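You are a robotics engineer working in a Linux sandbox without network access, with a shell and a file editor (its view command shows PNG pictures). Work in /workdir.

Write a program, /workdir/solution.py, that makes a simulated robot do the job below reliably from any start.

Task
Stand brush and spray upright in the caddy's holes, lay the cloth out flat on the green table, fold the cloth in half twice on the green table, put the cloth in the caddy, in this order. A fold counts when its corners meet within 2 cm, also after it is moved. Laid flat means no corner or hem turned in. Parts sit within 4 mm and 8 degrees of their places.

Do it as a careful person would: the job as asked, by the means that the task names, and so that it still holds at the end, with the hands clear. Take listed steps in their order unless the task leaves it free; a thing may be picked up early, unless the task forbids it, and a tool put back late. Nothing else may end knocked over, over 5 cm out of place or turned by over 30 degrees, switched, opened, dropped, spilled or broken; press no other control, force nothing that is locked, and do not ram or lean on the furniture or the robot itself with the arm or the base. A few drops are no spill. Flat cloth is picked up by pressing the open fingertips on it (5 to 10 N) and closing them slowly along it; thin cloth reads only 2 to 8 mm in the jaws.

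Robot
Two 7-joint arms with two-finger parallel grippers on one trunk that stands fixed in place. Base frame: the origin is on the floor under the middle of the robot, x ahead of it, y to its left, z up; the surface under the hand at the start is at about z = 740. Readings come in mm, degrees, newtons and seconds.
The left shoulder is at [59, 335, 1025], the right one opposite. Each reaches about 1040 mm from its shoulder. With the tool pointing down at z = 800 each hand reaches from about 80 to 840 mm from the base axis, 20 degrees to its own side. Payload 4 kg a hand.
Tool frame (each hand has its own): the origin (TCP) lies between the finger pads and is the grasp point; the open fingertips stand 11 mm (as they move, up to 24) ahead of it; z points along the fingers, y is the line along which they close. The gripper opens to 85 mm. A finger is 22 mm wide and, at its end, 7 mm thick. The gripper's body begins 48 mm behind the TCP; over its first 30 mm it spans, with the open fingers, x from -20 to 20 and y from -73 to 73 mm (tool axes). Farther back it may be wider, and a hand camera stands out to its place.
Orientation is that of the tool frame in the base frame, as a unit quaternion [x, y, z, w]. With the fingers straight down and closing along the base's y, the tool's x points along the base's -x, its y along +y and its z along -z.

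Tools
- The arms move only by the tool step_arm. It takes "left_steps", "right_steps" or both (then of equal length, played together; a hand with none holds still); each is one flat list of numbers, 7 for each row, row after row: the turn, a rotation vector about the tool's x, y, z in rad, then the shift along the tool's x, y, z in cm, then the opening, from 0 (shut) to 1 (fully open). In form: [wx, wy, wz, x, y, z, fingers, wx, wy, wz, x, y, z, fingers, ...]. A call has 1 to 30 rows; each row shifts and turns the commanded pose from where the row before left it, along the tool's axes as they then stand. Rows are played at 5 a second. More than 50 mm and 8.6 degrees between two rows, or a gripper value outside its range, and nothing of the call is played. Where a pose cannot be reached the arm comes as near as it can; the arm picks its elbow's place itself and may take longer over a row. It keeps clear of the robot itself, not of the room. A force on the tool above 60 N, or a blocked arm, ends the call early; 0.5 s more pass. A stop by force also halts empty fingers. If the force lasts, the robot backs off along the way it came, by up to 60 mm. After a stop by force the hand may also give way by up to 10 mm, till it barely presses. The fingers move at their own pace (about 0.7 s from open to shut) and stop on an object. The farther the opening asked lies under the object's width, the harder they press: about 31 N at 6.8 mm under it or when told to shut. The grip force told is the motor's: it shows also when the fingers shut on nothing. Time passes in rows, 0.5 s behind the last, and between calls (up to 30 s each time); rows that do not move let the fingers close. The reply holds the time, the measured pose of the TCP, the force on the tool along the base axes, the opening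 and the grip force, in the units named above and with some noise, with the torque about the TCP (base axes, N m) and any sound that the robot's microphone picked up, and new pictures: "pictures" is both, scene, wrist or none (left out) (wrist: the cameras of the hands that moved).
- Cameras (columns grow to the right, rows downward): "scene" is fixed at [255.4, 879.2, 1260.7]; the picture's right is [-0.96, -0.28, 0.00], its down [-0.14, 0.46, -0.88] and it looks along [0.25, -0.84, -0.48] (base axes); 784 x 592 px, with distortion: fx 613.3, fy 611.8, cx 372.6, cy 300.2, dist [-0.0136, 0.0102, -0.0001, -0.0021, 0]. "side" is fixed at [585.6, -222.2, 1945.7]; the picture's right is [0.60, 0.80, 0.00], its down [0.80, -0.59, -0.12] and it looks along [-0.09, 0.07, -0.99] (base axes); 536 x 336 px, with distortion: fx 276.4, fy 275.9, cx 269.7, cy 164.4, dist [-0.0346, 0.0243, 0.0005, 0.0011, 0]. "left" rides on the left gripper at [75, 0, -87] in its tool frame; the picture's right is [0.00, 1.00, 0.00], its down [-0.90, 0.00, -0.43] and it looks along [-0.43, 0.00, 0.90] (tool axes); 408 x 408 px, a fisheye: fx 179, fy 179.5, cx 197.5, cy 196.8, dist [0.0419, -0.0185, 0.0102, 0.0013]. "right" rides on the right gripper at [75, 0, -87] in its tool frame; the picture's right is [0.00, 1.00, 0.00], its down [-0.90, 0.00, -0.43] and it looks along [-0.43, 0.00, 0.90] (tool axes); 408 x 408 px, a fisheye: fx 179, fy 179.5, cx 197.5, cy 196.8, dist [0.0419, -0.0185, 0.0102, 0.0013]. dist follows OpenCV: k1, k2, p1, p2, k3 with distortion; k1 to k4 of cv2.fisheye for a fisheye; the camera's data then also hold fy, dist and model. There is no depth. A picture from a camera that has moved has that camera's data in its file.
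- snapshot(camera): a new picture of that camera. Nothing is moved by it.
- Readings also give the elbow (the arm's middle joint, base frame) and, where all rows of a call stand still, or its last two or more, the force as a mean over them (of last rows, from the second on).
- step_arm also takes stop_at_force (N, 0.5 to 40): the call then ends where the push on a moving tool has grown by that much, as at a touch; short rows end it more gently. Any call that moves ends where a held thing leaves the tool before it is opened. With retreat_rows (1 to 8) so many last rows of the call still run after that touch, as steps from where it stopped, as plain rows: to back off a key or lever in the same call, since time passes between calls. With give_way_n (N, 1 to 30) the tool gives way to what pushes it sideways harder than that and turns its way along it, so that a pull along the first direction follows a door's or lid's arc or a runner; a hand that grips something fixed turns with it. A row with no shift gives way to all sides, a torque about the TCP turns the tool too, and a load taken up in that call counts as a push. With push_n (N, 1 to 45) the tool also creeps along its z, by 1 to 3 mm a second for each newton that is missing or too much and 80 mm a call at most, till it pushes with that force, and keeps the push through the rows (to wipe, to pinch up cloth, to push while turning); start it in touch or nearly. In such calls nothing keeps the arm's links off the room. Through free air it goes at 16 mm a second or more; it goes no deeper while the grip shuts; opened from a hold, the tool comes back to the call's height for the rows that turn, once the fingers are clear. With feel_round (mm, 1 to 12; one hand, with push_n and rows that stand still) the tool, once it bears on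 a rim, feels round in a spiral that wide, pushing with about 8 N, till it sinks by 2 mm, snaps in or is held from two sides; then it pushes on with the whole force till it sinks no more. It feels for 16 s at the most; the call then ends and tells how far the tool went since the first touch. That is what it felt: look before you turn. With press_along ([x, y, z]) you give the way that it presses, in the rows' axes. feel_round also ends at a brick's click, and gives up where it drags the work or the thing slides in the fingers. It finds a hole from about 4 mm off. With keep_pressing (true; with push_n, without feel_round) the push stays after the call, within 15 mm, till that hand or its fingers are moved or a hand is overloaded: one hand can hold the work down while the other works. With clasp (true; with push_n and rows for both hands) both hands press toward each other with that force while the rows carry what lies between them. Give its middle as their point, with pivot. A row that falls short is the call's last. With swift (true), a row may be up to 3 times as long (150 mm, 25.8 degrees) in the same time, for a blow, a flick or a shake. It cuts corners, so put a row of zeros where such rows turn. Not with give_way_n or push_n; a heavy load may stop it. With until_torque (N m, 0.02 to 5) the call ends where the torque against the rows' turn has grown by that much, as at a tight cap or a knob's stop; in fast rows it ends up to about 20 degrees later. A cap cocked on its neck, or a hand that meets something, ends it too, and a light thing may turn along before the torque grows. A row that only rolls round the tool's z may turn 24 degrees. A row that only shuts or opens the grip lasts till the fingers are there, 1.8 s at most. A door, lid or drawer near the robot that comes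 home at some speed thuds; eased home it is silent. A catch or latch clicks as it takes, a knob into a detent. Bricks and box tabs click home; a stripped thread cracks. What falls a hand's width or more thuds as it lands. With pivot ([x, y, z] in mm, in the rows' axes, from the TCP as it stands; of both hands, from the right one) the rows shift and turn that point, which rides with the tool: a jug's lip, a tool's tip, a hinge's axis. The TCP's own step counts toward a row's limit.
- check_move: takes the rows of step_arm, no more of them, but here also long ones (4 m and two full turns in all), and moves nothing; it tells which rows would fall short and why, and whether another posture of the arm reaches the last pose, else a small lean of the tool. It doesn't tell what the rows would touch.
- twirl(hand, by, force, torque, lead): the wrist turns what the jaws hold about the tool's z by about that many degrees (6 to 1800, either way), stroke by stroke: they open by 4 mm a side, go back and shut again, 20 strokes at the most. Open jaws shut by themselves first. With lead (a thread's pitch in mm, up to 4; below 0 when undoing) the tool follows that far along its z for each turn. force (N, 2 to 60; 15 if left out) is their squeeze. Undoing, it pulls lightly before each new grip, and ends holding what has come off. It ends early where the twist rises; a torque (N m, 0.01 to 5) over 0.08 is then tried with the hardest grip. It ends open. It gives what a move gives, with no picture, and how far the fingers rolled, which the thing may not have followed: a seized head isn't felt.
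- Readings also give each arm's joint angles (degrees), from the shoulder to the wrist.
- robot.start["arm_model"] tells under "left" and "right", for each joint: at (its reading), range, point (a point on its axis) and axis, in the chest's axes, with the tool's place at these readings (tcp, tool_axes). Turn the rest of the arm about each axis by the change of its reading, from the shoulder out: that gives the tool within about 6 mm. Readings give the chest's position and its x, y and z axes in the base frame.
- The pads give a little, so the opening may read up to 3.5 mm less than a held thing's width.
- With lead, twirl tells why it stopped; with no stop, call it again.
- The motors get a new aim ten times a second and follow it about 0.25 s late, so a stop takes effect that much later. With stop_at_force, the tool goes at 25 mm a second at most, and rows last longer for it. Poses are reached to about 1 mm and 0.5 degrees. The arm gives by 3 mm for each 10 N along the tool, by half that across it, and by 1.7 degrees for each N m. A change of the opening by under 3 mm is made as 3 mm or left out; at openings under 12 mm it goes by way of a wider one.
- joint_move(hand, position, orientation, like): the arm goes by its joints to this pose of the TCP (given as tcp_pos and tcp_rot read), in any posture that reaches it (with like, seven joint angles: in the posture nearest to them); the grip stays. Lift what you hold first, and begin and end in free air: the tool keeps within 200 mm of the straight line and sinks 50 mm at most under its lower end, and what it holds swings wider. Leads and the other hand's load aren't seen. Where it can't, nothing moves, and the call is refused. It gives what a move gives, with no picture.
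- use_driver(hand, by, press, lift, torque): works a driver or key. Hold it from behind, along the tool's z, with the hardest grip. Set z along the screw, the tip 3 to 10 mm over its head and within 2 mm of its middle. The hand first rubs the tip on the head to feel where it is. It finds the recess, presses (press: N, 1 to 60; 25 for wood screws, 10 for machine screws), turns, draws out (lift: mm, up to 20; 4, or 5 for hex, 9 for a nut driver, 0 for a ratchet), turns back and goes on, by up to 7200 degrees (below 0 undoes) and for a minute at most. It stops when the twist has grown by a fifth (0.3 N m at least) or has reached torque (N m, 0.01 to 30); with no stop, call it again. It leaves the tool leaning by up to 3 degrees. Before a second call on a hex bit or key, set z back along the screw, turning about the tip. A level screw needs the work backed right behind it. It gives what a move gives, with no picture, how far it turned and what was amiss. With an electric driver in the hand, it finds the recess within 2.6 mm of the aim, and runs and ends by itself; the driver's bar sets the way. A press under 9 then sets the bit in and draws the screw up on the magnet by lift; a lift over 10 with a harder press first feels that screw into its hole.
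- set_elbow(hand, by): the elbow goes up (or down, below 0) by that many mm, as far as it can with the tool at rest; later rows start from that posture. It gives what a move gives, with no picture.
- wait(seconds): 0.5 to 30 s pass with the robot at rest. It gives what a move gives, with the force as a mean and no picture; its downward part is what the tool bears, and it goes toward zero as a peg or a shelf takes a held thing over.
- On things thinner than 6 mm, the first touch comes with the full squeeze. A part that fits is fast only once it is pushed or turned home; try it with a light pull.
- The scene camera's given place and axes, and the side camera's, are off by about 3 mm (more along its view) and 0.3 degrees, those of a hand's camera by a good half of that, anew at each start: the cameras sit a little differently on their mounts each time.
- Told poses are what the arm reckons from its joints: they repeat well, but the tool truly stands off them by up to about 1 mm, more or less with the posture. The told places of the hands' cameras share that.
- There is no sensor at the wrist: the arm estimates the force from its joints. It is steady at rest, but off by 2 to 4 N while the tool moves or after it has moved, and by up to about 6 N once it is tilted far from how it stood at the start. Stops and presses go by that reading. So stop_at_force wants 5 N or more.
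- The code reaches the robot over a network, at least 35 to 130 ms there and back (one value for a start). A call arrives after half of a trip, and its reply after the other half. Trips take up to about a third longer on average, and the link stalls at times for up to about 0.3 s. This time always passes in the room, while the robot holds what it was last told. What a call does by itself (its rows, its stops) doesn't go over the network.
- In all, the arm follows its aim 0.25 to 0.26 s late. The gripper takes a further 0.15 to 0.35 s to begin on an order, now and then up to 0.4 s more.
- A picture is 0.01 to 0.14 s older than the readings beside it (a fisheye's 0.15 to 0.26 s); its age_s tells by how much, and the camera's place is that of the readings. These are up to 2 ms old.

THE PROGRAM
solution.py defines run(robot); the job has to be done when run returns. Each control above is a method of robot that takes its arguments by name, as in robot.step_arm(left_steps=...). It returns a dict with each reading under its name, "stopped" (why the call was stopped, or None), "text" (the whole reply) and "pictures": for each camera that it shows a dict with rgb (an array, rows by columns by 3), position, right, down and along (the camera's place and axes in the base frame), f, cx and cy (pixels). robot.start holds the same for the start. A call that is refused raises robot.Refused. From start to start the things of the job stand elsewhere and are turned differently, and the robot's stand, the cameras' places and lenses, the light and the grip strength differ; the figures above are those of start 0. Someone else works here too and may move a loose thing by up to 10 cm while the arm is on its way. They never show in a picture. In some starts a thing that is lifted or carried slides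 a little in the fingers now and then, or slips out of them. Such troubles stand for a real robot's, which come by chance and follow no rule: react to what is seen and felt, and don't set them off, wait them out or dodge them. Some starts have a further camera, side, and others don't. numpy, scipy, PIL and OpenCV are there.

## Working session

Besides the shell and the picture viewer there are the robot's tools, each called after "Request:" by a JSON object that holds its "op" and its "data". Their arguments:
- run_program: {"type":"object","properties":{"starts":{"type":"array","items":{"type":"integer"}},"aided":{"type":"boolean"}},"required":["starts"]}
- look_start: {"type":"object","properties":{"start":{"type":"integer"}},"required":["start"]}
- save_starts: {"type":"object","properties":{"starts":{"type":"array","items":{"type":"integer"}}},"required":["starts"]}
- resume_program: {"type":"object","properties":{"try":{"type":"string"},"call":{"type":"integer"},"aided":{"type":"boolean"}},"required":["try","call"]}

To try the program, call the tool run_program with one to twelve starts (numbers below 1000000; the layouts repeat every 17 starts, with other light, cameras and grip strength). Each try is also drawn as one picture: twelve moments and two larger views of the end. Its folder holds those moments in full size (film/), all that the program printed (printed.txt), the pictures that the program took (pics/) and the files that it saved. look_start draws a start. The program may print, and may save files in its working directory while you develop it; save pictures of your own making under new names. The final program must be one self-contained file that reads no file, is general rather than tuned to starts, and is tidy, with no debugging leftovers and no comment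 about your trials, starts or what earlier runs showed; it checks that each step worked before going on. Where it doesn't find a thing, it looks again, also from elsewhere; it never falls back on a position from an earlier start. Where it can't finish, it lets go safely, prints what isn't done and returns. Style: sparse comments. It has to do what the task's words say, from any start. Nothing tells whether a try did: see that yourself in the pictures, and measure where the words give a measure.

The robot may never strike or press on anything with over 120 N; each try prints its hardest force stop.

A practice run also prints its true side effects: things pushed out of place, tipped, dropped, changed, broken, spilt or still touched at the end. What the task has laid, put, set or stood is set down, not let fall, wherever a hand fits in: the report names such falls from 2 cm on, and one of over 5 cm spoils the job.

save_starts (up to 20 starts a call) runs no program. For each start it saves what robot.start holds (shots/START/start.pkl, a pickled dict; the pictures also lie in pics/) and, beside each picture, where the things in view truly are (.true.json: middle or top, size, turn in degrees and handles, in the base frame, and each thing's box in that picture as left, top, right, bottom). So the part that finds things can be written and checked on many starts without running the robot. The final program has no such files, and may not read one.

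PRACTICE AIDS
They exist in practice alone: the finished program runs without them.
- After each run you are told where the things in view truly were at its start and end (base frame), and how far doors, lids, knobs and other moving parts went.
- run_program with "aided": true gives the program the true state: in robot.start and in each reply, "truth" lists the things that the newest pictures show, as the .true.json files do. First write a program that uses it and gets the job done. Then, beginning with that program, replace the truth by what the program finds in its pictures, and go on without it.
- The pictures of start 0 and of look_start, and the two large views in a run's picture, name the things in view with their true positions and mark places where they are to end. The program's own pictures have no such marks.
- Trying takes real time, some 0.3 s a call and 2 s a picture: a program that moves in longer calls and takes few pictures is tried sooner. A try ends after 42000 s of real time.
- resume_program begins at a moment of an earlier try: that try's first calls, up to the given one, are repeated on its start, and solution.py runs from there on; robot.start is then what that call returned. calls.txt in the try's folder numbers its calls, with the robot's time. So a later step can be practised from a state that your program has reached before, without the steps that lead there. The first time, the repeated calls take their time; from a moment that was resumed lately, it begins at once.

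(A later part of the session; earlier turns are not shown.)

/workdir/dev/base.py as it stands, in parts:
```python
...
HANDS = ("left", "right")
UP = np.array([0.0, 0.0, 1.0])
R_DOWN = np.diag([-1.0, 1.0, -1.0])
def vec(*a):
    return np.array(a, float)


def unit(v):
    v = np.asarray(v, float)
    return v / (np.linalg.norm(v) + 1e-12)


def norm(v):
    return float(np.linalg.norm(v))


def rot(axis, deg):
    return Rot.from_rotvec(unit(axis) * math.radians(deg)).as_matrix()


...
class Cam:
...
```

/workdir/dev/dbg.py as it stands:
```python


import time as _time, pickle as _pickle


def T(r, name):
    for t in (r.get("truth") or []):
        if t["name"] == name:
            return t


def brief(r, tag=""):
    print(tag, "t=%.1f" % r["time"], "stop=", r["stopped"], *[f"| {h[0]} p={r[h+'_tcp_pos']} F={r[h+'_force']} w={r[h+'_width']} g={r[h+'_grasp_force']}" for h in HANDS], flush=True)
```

View /workdir/runs/002_start0/film.png

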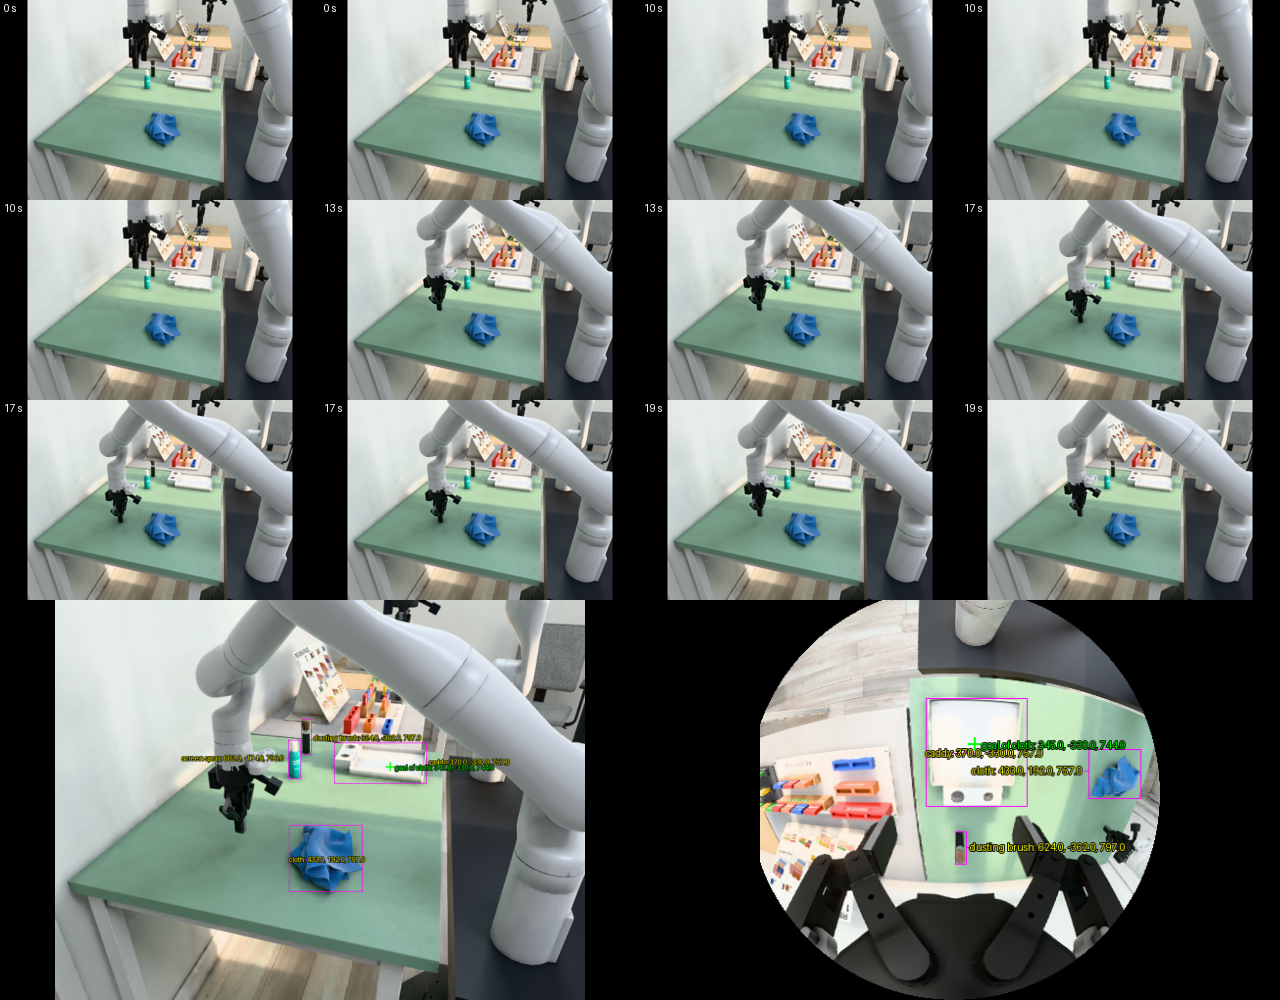

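```bash
cd /workdir; grep -o "[0-9]*\.[0-9]\{8,\}" runs/002_start0/printed.txt; cat > dev/motion.py <<'E'


SHOULDER = {"left": vec(59, 335), "right": vec(59, -335)}


def pose_rot(a):
    lean = Rot.from_rotvec(np.radians([a[2], a[1], 0.0])).as_matrix()
    return rot(UP, a[0]) @ R_DOWN @ lean


def pose_angles(R, near):
    z = R.T @ -UP
    s = math.hypot(z[0], z[1])
    t = math.degrees(math.atan2(s, z[2])) / max(s, 1e-9)
    pitch, roll = -z[0] * t, z[1] * t
    flat = R @ pose_rot((0, pitch, roll)).T
    yaw = math.degrees(math.atan2(flat[1, 0], flat[0, 0]))
    return vec(near + (yaw - near + 180) % 360 - 180, pitch, roll)


def to(p=None, a=None, w=None):
    return {"p": p, "a": a, "w": w}


class Arms:
    def __init__(self, robot):
        self.robot = robot
        self.p, self.R, self.a, self.w = {}, {}, {h: vec(0, 0, 0) for h in HANDS}, {}
        self.read(robot.start)
        for h in HANDS:
            self.w[h] = min(85.0, self.width(h))
            az = self.azimuth(h, self.p[h])
            j7 = self.last[h + "_joint angles"][6] * (1 if h == "left" else -1)
            self.a[h] = pose_angles(self.R[h], az + 180 - j7)

    @staticmethod
    def azimuth(h, p):
        d = p[:2] - SHOULDER[h]
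        return math.degrees(math.atan2(d[1], d[0]))

    def read(self, r):
        self.last = r
        for h in HANDS:
            self.p[h] = vec(*r[h + "_tcp_pos"])
            self.R[h] = Rot.from_quat(r[h + "_tcp_rot"]).as_matrix()
            self.a[h] = pose_angles(self.R[h], self.a[h][0])
        return r

    def width(self, h):
        return self.last[h + "_width"]

    def force(self, h):
        return vec(*self.last[h + "_force"])

    def look(self, name):
        return Cam(self.robot.snapshot(camera=name)["pictures"][name])

    def move(self, *legs, speed=230.0, **opts):
        """Each leg is a dict of hand -> to(...), with optional 'rows' or 'speed'."""
        hands = [h for h in HANDS if any(h in leg for leg in legs)]
        at = {h: (self.p[h], self.a[h], self.w[h]) for h in hands}
        path = {h: [] for h in hands}
        for leg in legs:
            goal, n = {}, leg.get("rows", 1)
            for h in hands:
                t = leg.get(h, to())
                p = at[h][0] if t["p"] is None else np.array(t["p"], float)
                a = at[h][1] if t["a"] is None else np.pad(np.ravel(t["a"]).astype(float), (0, 3))[:3]
                goal[h] = (p, a, at[h][2] if t["w"] is None else t["w"])
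                n = max(n, math.ceil(norm(p - at[h][0]) / min(47.0, leg.get("speed", speed) / 5)),
                        math.ceil((norm(a[1:] - at[h][1][1:]) ** 2 * 1.2 + (a[0] - at[h][1][0]) ** 2) ** 0.5 / 7.6))
            for h in hands:
                for i in range(1, n + 1):
                    path[h].append(tuple(u + (v - u) * i / n for u, v in zip(at[h], goal[h])))
            at = goal
        total = len(path[hands[0]])
        size = math.ceil(total / math.ceil(total / 30))
        prev = {h: (self.p[h], self.R[h]) for h in hands}
        for k in range(0, total, size):
            steps = {}
            for h in hands:
                p0, R0 = prev[h]
                rows = []
                for p, a, w in path[h][k:k + size]:
                    R = pose_rot(a)
                    turn, shift = Rot.from_matrix(R0.T @ R).as_rotvec(), R0.T @ (p - p0) / 10
                    rows += [*turn, *shift, min(1.0, max(0.0, w / 85))]
                    p0, R0 = p, R
                prev[h] = (p0, R0)
                steps[h + "_steps"] = [round(float(x), 5) for x in rows]
            r = self.robot.step_arm(**steps, **opts)
            for h in hands:
                _, self.a[h], self.w[h] = path[h][min(total, k + size) - 1]
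            self.read(r)
            if r["stopped"]:
                break
        return r
E
cat >> dev/dbg.py <<'E'


def cloth_truth(b):
    r = b.last
    t = T(r, "cloth")
    return t


def see(b, tag, cams=("scene",)):
    t = None
    for c in cams:
        r = b.robot.snapshot(camera=c)
        t = T(r, "cloth") or t
        cv2.imwrite(f"{tag}_{c}.png", r["pictures"][c]["rgb"][..., ::-1])
    if t:
        print("   ", tag, "corners", t["own_corners"], "c", t["centre"], "top", t["top_z"], "open", t["lies_open"], flush=True)
    return t
E
cat > dev/t2.py <<'E'


def tip(w):
    return 11 + 13 * math.sqrt(max(0, 1 - (w / 85) ** 2))


def run(robot):
    b = Arms(robot)
    t0 = _time.time()
    t = T(robot.start, "cloth")
    c = vec(*t["own_corners"][0])
    d = unit((vec(*t["centre"]) - c) * vec(1, 1, 0))
    ang = math.degrees(math.atan2(d[1], d[0]))
    mode = int(t["centre"][0]) % 2
    print("mode", mode, c, d, ang)
    # mode 0: close along the diagonal; mode 1: across it
    yaw = ang - 90 if mode == 0 else ang
    g = c + d * (14 if mode == 0 else 25)
    W = 40 if mode == 0 else 30
    g[2] = 740
    r = b.move({"left": to(g + UP * 70, yaw, W), "right": to(vec(420, -250, 1050), 100)}); brief(r, "above")
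    see(b, "a", ["left"])
    r = b.move({"left": to(g + UP * 30)}); 
    r = b.move({"left": to(g + UP * 12)}, stop_at_force=6); brief(r, "touch")
    see(b, "b", ["left"])
    r = b.move({"left": to(w=0), "rows": 8}, {"rows": 2}, push_n=7); brief(r, "pinch")
    see(b, "c", ["left"])
    r = b.move({"left": to(g + UP * 100)}, speed=120); brief(r, "lift")
    see(b, "d", ["left", "scene"])
    r = b.move({"left": to(vec(480, 120, 1250)), "right": to(vec(480, -120, 1000), (90, -80))}, speed=150); brief(r, "lift")
    see(b, "e", ["left", "right", "scene"])
    r = b.move({"left": to(a=yaw + 90)}); brief(r, "turn")
    see(b, "f", ["right", "scene"])
    r = b.move({"left": to(a=yaw + 180)}); brief(r, "turn")
    see(b, "g", ["right", "scene"])
    print("real", _time.time() - t0)
E
cat > mk.sh <<'E'
#!/bin/sh
cd /workdir/dev; cat "$@" > ../solution.py; python3 -m py_compile ../solution.py && echo ok; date
E
cat > mont.py <<'E'
import sys,glob
from PIL import Image, ImageDraw
# usage: mont.py out cols cellheight files...
out,cols,H=sys.argv[1],int(sys.argv[2]),int(sys.argv[3])
fs=sys.argv[4:]
ims=[]
for f in fs:
    im=Image.open(f).convert('RGB'); im=im.resize((int(im.width*H/im.height),H),Image.BICUBIC)
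    ImageDraw.Draw(im).text((3,3),'/'.join(f.split('/')[-2:]).replace('.png',''),fill=(255,0,0)); ims.append(im)
rows=[ims[i:i+cols] for i in range(0,len(ims),cols)]
W=Image.new('RGB',(max(sum(i.width for i in r) for r in rows),H*len(rows)))
for j,r in enumerate(rows):
    x=0
    for im in r: W.paste(im,(x,j*H)); x+=im.width
W.save(out); print(W.size)
E
chmod +x mk.sh; ./mk.sh base.py motion.py dbg.py t2.py
```

```text
6.68707537651062
4.07028341293335
10.661473274230957
1.8858988285064697
8.427577495574951
9.977598667144775
12.92358946800232
15.962284803390503
ok
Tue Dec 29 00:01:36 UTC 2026
```

Request:
{"op": "run_program", "data": {"starts": [0,1,2,6], "aided": true}}

```text
start 0: the program ran to its end; ended at 21 s after 20 calls; force stops 0; side effects: sc cloth is still touched; picture: runs/003_start0/film.png
truly, at the start (base frame, mm): dusting brush middle [624.0, -362.0, 797.0], turned -32.0 degrees; screen spray middle [603.0, -174.0, 796.0], turned -44.0 degrees; cloth middle [433.0, 192.0, 757.0], its own corners [[493.0, 80.0, 741.0], [447.0, 157.0, 741.0], [358.0, 249.0, 741.0], [337.0, 211.0, 741.0]], 23% lying open; green table top [535.0, -40.0, 740.0], turned -90.0 degrees; caddy top [345.0, -330.0, 744.0], turned -90.0 degrees; spam tile middle [500.0, -798.0, 811.0], turned -90.0 degrees; fake review tile middle [425.0, -829.0, 789.0], turned -90.0 degrees; caddy middle [370.0, -330.0, 757.0], turned -90.0 degrees; complaint tile middle [500.0, -860.0, 811.0], turned -90.0 degrees; spam tile middle [425.0, -891.0, 789.0], turned -90.0 degrees
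truly, at the end (base frame, mm): dusting brush middle [624.0, -362.0, 797.0], turned -32.0 degrees; screen spray middle [603.0, -174.0, 796.0], turned -44.0 degrees; cloth middle [472.0, 92.0, 1036.0], its own corners [[486.0, 143.0, 1228.0], [507.0, 38.0, 965.0], [427.0, 77.0, 834.0], [508.0, 71.0, 980.0]], 10% lying open; green table top [535.0, -40.0, 740.0], turned -90.0 degrees; caddy top [345.0, -330.0, 744.0], turned -90.0 degrees; caddy middle [370.0, -330.0, 757.0], turned -90.0 degrees
mode 1 [493.  80. 741.] [-0.47222141  0.88147997  0.        ] 118.17859010995917
above t=3.9 stop= None | l p=[481.8, 101.6, 810.9] F=[1.3, 0.8, -0.2] w=29.6 g=0.0 | r p=[419.7, -249.7, 1050.0] F=[-1.2, 2.5, 0.9] w=85.2 g=0.1
    a corners [[493.0, 80.0, 741.0], [447.0, 157.0, 741.0], [358.0, 249.0, 741.0], [337.0, 211.0, 741.0]] c [433.0, 192.0, 757.0] top 796.0 open 0.23
touch t=5.9 stop= stopped in row 1 (left hand): the force on the tool changed by as much as was asked; the commanded pose now lies on the row's line, as far along as the tool got | l p=[481.0, 102.8, 765.8] F=[1.0, -0.5, -0.1] w=30.0 g=0.0 | r p=[419.6, -249.4, 1050.1] F=[-1.4, 2.5, 0.6] w=85.2 g=0.1
    b corners [[493.0, 80.0, 741.0], [447.0, 156.0, 741.0], [358.0, 249.0, 741.0], [337.0, 211.0, 741.0]] c [433.0, 191.0, 757.0] top 796.0 open 0.23
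pinch t=10.1 stop= None | l p=[481.9, 101.0, 766.1] F=[0.0, -0.9, 6.3] w=2.8 g=19.7 | r p=[419.5, -249.4, 1050.1] F=[-1.4, 2.5, 0.6] w=85.2 g=0.1
    c corners [[493.0, 79.0, 755.0], [449.0, 155.0, 741.0], [358.0, 249.0, 741.0], [337.0, 211.0, 741.0]] c [435.0, 191.0, 757.0] top 796.0 open 0.22
lift t=11.6 stop= None | l p=[480.6, 103.2, 835.6] F=[-0.1, 0.0, -0.7] w=2.8 g=19.3 | r p=[419.6, -249.4, 1050.1] F=[-1.4, 2.4, 0.6] w=85.2 g=0.0
    d corners [[492.0, 81.0, 824.0], [452.0, 152.0, 742.0], [357.0, 251.0, 741.0], [334.0, 215.0, 741.0]] c [437.0, 189.0, 764.0] top 830.0 open 0.23
lift t=15.3 stop= None | l p=[479.3, 118.9, 1238.7] F=[1.1, -1.0, 1.4] w=2.8 g=19.2 | r p=[479.9, -120.4, 1000.7] F=[-4.9, -1.0, -0.5] w=85.2 g=0.2
    e corners [[491.0, 97.0, 1227.0], [400.0, 125.0, 969.0], [457.0, 191.0, 839.0], [432.0, 113.0, 985.0]] c [460.0, 143.0, 1041.0] top 1230.0 open 0.1
turn t=18.6 stop= None | l p=[479.6, 118.6, 1238.1] F=[-0.4, -0.2, 0.2] w=2.4 g=18.5 | r p=[480.1, -120.7, 1000.7] F=[-4.8, -1.3, -0.5] w=85.2 g=0.1
    f corners [[502.0, 130.0, 1226.0], [453.0, 40.0, 963.0], [412.0, 112.0, 833.0], [473.0, 65.0, 979.0]] c [456.0, 102.0, 1035.0] top 1227.0 open 0.1
turn t=20.9 stop= None | l p=[478.7, 119.7, 1241.2] F=[-0.9, -0.7, -1.7] w=2.4 g=18.9 | r p=[480.1, -120.7, 1000.7] F=[-4.9, -1.3, -0.5] w=85.2 g=0.0
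    g corners [[486.0, 143.0, 1228.0], [508.0, 38.0, 965.0], [428.0, 77.0, 834.0], [508.0, 71.0, 980.0]] c [472.0, 91.0, 1036.0] top 1230.0 open 0.1
real 159.32994174957275

start 1: the program ran to its end; ended at 22 s after 20 calls; force stops 0; side effects: none; picture: runs/003_start1/film.png
truly, at the start (base frame, mm): dusting brush middle [650.0, -321.0, 797.0], turned 13.0 degrees; screen spray middle [537.0, -112.0, 796.0], turned 64.0 degrees; cloth middle [494.0, 245.0, 760.0], its own corners [[580.0, 186.0, 743.0], [504.0, 200.0, 741.0], [405.0, 323.0, 741.0], [544.0, 232.0, 783.0]], 16% lying open; green table top [585.0, 10.0, 740.0], turned -90.0 degrees; caddy top [395.0, -280.0, 744.0], turned -90.0 degrees; fake review tile middle [475.0, -779.0, 789.0], turned -90.0 degrees; spam tile middle [550.0, -748.0, 811.0], turned -90.0 degrees; complaint tile middle [550.0, -810.0, 811.0], turned -90.0 degrees; spam tile middle [475.0, -841.0, 789.0], turned -90.0 degrees; caddy middle [420.0, -280.0, 757.0], turned -90.0 degrees
truly, at the end (base frame, mm): dusting brush middle [650.0, -321.0, 797.0], turned 13.0 degrees; screen spray middle [537.0, -112.0, 796.0], turned 64.0 degrees; cloth middle [493.0, 101.0, 760.0], its own corners [[443.0, -5.0, 775.0], [445.0, 53.0, 747.0], [512.0, 113.0, 741.0], [546.0, 92.0, 746.0]], 19% lying open; green table top [585.0, 10.0, 740.0], turned -90.0 degrees; caddy top [395.0, -280.0, 744.0], turned -90.0 degrees; caddy middle [420.0, -280.0, 757.0], turned -90.0 degrees
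mode 0 [580. 186. 743.] [-0.82460106  0.56571468  0.        ] 145.54806541814213
above t=3.5 stop= None | l p=[567.9, 194.0, 808.9] F=[-0.2, 0.1, -0.4] w=40.0 g=0.0 | r p=[419.7, -249.7, 1050.4] F=[-0.9, -1.4, -0.3] w=85.1 g=0.2
    a corners [[580.0, 186.0, 743.0], [504.0, 200.0, 741.0], [405.0, 323.0, 741.0], [544.0, 232.0, 783.0]] c [494.0, 245.0, 760.0] top 793.0 open 0.16
touch t=5.6 stop= stopped in row 1 (left hand): the force on the tool changed by as much as was asked; the commanded pose now lies on the row's line, as far along as the tool got | l p=[568.7, 193.8, 766.5] F=[-0.6, 0.7, 0.8] w=40.5 g=0.3 | r p=[419.7, -249.6, 1050.6] F=[-0.3, -1.1, 0.2] w=85.1 g=0.0
    b corners [[581.0, 183.0, 741.0], [504.0, 199.0, 741.0], [406.0, 322.0, 741.0], [547.0, 233.0, 778.0]] c [495.0, 245.0, 758.0] top 792.0 open 0.16
pinch t=9.9 stop= None | l p=[569.1, 193.3, 767.4] F=[-1.9, -0.6, 6.4] w=0.7 g=27.8 | r p=[419.6, -249.6, 1050.6] F=[-0.2, -1.1, 0.2] w=85.1 g=0.1
    c corners [[588.0, 175.0, 741.0], [519.0, 189.0, 741.0], [420.0, 310.0, 741.0], [562.0, 223.0, 776.0]] c [510.0, 235.0, 757.0] top 790.0 open 0.15
lift t=11.4 stop= None | l p=[567.6, 194.0, 837.1] F=[0.3, -0.3, -0.7] w=0.7 g=27.7 | r p=[419.7, -249.5, 1050.5] F=[-0.5, -1.3, 0.1] w=85.1 g=0.1
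    d corners [[588.0, 182.0, 796.0], [522.0, 188.0, 741.0], [421.0, 308.0, 741.0], [559.0, 223.0, 799.0]] c [516.0, 234.0, 763.0] top 819.0 open 0.15
lift t=15.5 stop= None | l p=[483.3, 123.0, 1234.9] F=[-0.6, -0.3, -0.5] w=0.7 g=28.1 | r p=[480.1, -120.2, 999.6] F=[-1.4, 1.0, -0.1] w=85.1 g=0.1
    e corners [[502.0, 111.0, 1192.0], [408.0, 124.0, 935.0], [507.0, 87.0, 799.0], [454.0, 69.0, 941.0]] c [475.0, 110.0, 1003.0] top 1213.0 open 0.11
turn t=18.8 stop= stopped in row 12 (left hand): the held thing left the tool; the commanded pose is now the measured one | l p=[483.1, 121.9, 1234.7] F=[-0.9, -1.0, -0.3] w=0.0 g=22.4 | r p=[480.1, -120.1, 999.6] F=[-1.4, 0.9, -0.3] w=85.1 g=0.1
    f corners [[443.0, -6.0, 775.0], [445.0, 53.0, 747.0], [512.0, 113.0, 741.0], [546.0, 92.0, 746.0]] c [493.0, 101.0, 760.0] top 816.0 open 0.19
turn t=22.0 stop= None | l p=[482.9, 121.7, 1235.4] F=[-1.0, -1.4, 0.1] w=0.0 g=22.2 | r p=[480.0, -120.1, 999.6] F=[-1.3, 0.8, -0.3] w=85.1 g=0.1
    g corners [[443.0, -5.0, 775.0], [445.0, 53.0, 747.0], [512.0, 113.0, 741.0], [546.0, 92.0, 746.0]] c [493.0, 101.0, 760.0] top 816.0 open 0.19
real 145.58807849884033

start 2: the program ran to its end; ended at 29 s after 20 calls; force stops 0; side effects: sc cloth is still touched; picture: runs/003_start2/film.png
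truly, at the start (base frame, mm): dusting brush middle [691.0, -322.0, 797.0], turned 106.0 degrees; screen spray middle [584.0, -273.0, 796.0], turned -128.0 degrees; cloth middle [497.0, 200.0, 756.0], its own corners [[593.0, 173.0, 742.0], [503.0, 159.0, 741.0], [396.0, 245.0, 741.0], [568.0, 209.0, 741.0]], 18% lying open; green table top [535.0, -40.0, 740.0], turned -90.0 degrees; caddy top [345.0, -330.0, 744.0], turned -90.0 degrees; spam tile middle [500.0, -798.0, 811.0], turned -90.0 degrees; fake review tile middle [425.0, -829.0, 789.0], turned -90.0 degrees; caddy middle [370.0, -330.0, 757.0], turned -90.0 degrees; complaint tile middle [500.0, -860.0, 811.0], turned -90.0 degrees; spam tile middle [425.0, -891.0, 789.0], turned -90.0 degrees
truly, at the end (base frame, mm): dusting brush middle [691.0, -322.0, 797.0], turned 106.0 degrees; screen spray middle [584.0, -273.0, 796.0], turned -128.0 degrees; cloth middle [501.0, 116.0, 1010.0], its own corners [[460.0, 131.0, 1220.0], [522.0, 183.0, 933.0], [499.0, 123.0, 803.0], [495.0, 106.0, 951.0]], 12% lying open; green table top [535.0, -40.0, 740.0], turned -90.0 degrees; caddy top [345.0, -330.0, 744.0], turned -90.0 degrees; caddy middle [370.0, -330.0, 757.0], turned -90.0 degrees
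mode 1 [593. 173. 742.] [-0.96265094  0.27074558  0.        ] 164.29136217098426
above t=5.6 stop= None | l p=[569.6, 179.9, 809.6] F=[0.1, 0.4, 0.3] w=29.3 g=0.1 | r p=[419.7, -250.1, 1050.0] F=[0.8, 1.2, 0.7] w=85.1 g=0.1
    a corners [[593.0, 173.0, 742.0], [503.0, 159.0, 741.0], [396.0, 245.0, 741.0], [568.0, 209.0, 741.0]] c [497.0, 200.0, 756.0] top 789.0 open 0.18
touch t=7.5 stop= stopped in row 1 (left hand): the force on the tool changed by as much as was asked; the commanded pose now lies on the row's line, as far along as the tool got | l p=[568.5, 180.0, 766.9] F=[0.0, 0.8, 2.6] w=29.3 g=0.3 | r p=[419.7, -250.1, 1050.0] F=[0.4, 1.3, 0.6] w=85.1 g=0.0
    b corners [[593.0, 172.0, 743.0], [503.0, 159.0, 741.0], [396.0, 245.0, 741.0], [568.0, 210.0, 741.0]] c [496.0, 200.0, 756.0] top 789.0 open 0.18
pinch t=16.8 stop= None | l p=[569.8, 179.7, 767.0] F=[0.1, 1.5, 6.9] w=3.0 g=6.5 | r p=[419.6, -250.1, 1050.1] F=[0.5, 1.2, 0.6] w=85.1 g=0.1
    c corners [[585.0, 175.0, 753.0], [506.0, 162.0, 741.0], [395.0, 245.0, 741.0], [570.0, 204.0, 741.0]] c [498.0, 202.0, 756.0] top 789.0 open 0.17
lift t=18.3 stop= None | l p=[567.5, 179.8, 836.1] F=[-1.0, 0.3, 0.1] w=2.7 g=5.9 | r p=[419.7, -250.1, 1050.0] F=[0.4, 1.2, 0.7] w=85.1 g=0.1
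    d corners [[583.0, 175.0, 822.0], [511.0, 163.0, 741.0], [393.0, 247.0, 741.0], [567.0, 199.0, 800.0]] c [497.0, 204.0, 766.0] top 826.0 open 0.16
lift t=22.4 stop= None | l p=[481.8, 123.3, 1236.8] F=[-0.7, 1.0, 0.5] w=2.7 g=5.4 | r p=[479.7, -120.6, 1000.5] F=[-0.9, 4.0, -2.1] w=85.1 g=0.0
    e corners [[497.0, 119.0, 1223.0], [426.0, 77.0, 937.0], [472.0, 126.0, 808.0], [476.0, 137.0, 956.0]] c [463.0, 127.0, 1015.0] top 1223.0 open 0.12
turn t=25.6 stop= None | l p=[481.4, 122.8, 1236.7] F=[-0.2, 1.7, 0.9] w=2.7 g=5.8 | r p=[479.8, -120.6, 1000.4] F=[-1.0, 4.1, -2.1] w=85.1 g=0.0
    f corners [[486.0, 143.0, 1222.0], [552.0, 94.0, 937.0], [490.0, 104.0, 806.0], [471.0, 105.0, 954.0]] c [481.0, 101.0, 1013.0] top 1222.0 open 0.12
turn t=29.1 stop= None | l p=[480.9, 123.2, 1235.7] F=[-0.4, 1.0, -0.4] w=2.3 g=5.2 | r p=[479.9, -120.6, 1000.4] F=[-0.7, 4.1, -2.1] w=85.1 g=0.0
    g corners [[460.0, 131.0, 1220.0], [522.0, 183.0, 933.0], [499.0, 123.0, 803.0], [495.0, 106.0, 951.0]] c [501.0, 116.0, 1010.0] top 1220.0 open 0.12
real 232.87422633171082

start 6: the program ran to its end; ended at 27 s after 21 calls; force stops 0; side effects: none; picture: runs/003_start6/film.png
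truly, at the start (base frame, mm): dusting brush middle [609.0, -377.0, 797.0], turned 64.0 degrees; screen spray middle [476.0, -473.0, 796.0], turned -97.0 degrees; cloth middle [410.0, 244.0, 764.0], its own corners [[509.0, 207.0, 741.0], [426.0, 222.0, 741.0], [315.0, 273.0, 744.0], [485.0, 215.0, 763.0]], 16% lying open; green table top [535.0, -40.0, 740.0], turned -90.0 degrees; caddy top [345.0, -330.0, 744.0], turned -90.0 degrees; caddy middle [370.0, -330.0, 757.0], turned -90.0 degrees
truly, at the end (base frame, mm): dusting brush middle [609.0, -377.0, 797.0], turned 64.0 degrees; screen spray middle [476.0, -473.0, 796.0], turned -97.0 degrees; cloth middle [425.0, 237.0, 759.0], its own corners [[530.0, 197.0, 741.0], [441.0, 215.0, 741.0], [323.0, 274.0, 746.0], [503.0, 206.0, 744.0]], 18% lying open; green table top [535.0, -40.0, 740.0], turned -90.0 degrees; caddy top [345.0, -330.0, 744.0], turned -90.0 degrees; caddy middle [370.0, -330.0, 757.0], turned -90.0 degrees
mode 0 [509. 207. 741.] [-0.93671744  0.35008632  0.        ] 159.5074052301297
above t=8.7 stop= None | l p=[494.9, 211.8, 811.5] F=[1.9, -1.9, 0.0] w=39.2 g=0.0 | r p=[419.9, -250.1, 1049.5] F=[-1.1, 1.5, 0.8] w=85.1 g=0.1
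    a corners [[509.0, 207.0, 741.0], [426.0, 222.0, 741.0], [315.0, 273.0, 744.0], [485.0, 215.0, 763.0]] c [410.0, 244.0, 764.0] top 832.0 open 0.16
touch t=10.6 stop= stopped in row 1 (left hand): the force on the tool changed by as much as was asked; the commanded pose now lies on the row's line, as far along as the tool got | l p=[496.2, 211.7, 766.3] F=[-0.2, -0.3, 2.6] w=39.6 g=0.1 | r p=[419.9, -250.2, 1049.4] F=[-0.2, 1.3, 1.5] w=85.1 g=0.1
    b corners [[513.0, 204.0, 741.0], [426.0, 222.0, 741.0], [316.0, 273.0, 744.0], [486.0, 213.0, 744.0]] c [411.0, 244.0, 761.0] top 826.0 open 0.17
pinch t=15.0 stop= None | l p=[496.4, 211.7, 767.3] F=[-1.6, -0.4, 7.2] w=0.0 g=20.5 | r p=[419.8, -250.2, 1049.5] F=[-0.2, 1.3, 1.5] w=85.1 g=0.1
    c corners [[531.0, 200.0, 741.0], [441.0, 215.0, 741.0], [323.0, 274.0, 746.0], [499.0, 208.0, 742.0]] c [426.0, 237.0, 759.0] top 813.0 open 0.18
lift t=16.5 stop= None | l p=[496.3, 211.7, 837.6] F=[0.8, 0.1, -2.0] w=0.0 g=20.0 | r p=[419.9, -250.1, 1049.4] F=[-0.3, 1.1, 1.3] w=85.1 g=0.2
    d corners [[530.0, 197.0, 741.0], [441.0, 215.0, 741.0], [323.0, 274.0, 746.0], [503.0, 206.0, 744.0]] c [425.0, 237.0, 759.0] top 813.0 open 0.18
lift t=20.7 stop= None | l p=[483.4, 124.8, 1234.8] F=[-0.8, 1.4, 0.3] w=0.0 g=20.5 | r p=[480.6, -119.8, 999.9] F=[-0.8, 3.1, 0.1] w=85.1 g=0.0
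    e corners [[530.0, 197.0, 741.0], [441.0, 215.0, 741.0], [323.0, 274.0, 746.0], [503.0, 206.0, 744.0]] c [425.0, 237.0, 759.0] top 813.0 open 0.18
turn t=24.0 stop= None | l p=[483.3, 125.4, 1234.5] F=[0.1, 0.6, 0.6] w=0.0 g=20.2 | r p=[480.6, -119.9, 1000.0] F=[-0.9, 3.0, 0.1] w=85.1 g=0.1
    f corners [[530.0, 197.0, 741.0], [441.0, 215.0, 741.0], [323.0, 274.0, 746.0], [503.0, 206.0, 744.0]] c [425.0, 237.0, 759.0] top 813.0 open 0.18
turn t=27.1 stop= None | l p=[482.9, 125.0, 1234.7] F=[-1.0, 0.7, 2.0] w=0.0 g=20.1 | r p=[480.6, -119.9, 999.9] F=[-0.8, 3.1, 0.0] w=85.1 g=0.1
    g corners [[530.0, 197.0, 741.0], [441.0, 215.0, 741.0], [323.0, 274.0, 746.0], [503.0, 206.0, 744.0]] c [425.0, 237.0, 759.0] top 813.0 open 0.18
real 102.97943449020386
```

```bash
cd /workdir; ls runs
```

```text
002_start0
003_start0
003_start1
003_start2
003_start6
```

```bash
cd /workdir; R=runs/003_start; python3 mont.py /tmp/m0.png 4 500 ${R}0/{a,b,c,d}_left.png ${R}2/{a,b,c,d}_left.png ${R}6/{a,b,c,d}_left.png; python3 mont.py /tmp/m1.png 4 480 ${R}0/e_scene.png ${R}0/{e,f,g}_right.png ${R}2/e_scene.png ${R}2/{e,f,g}_right.png ${R}0/g_scene.png ${R}1/e_right.png ${R}0/e_left.png ${R}2/e_left.png
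```

```text
(2000, 1500)
(2075, 1440)
```

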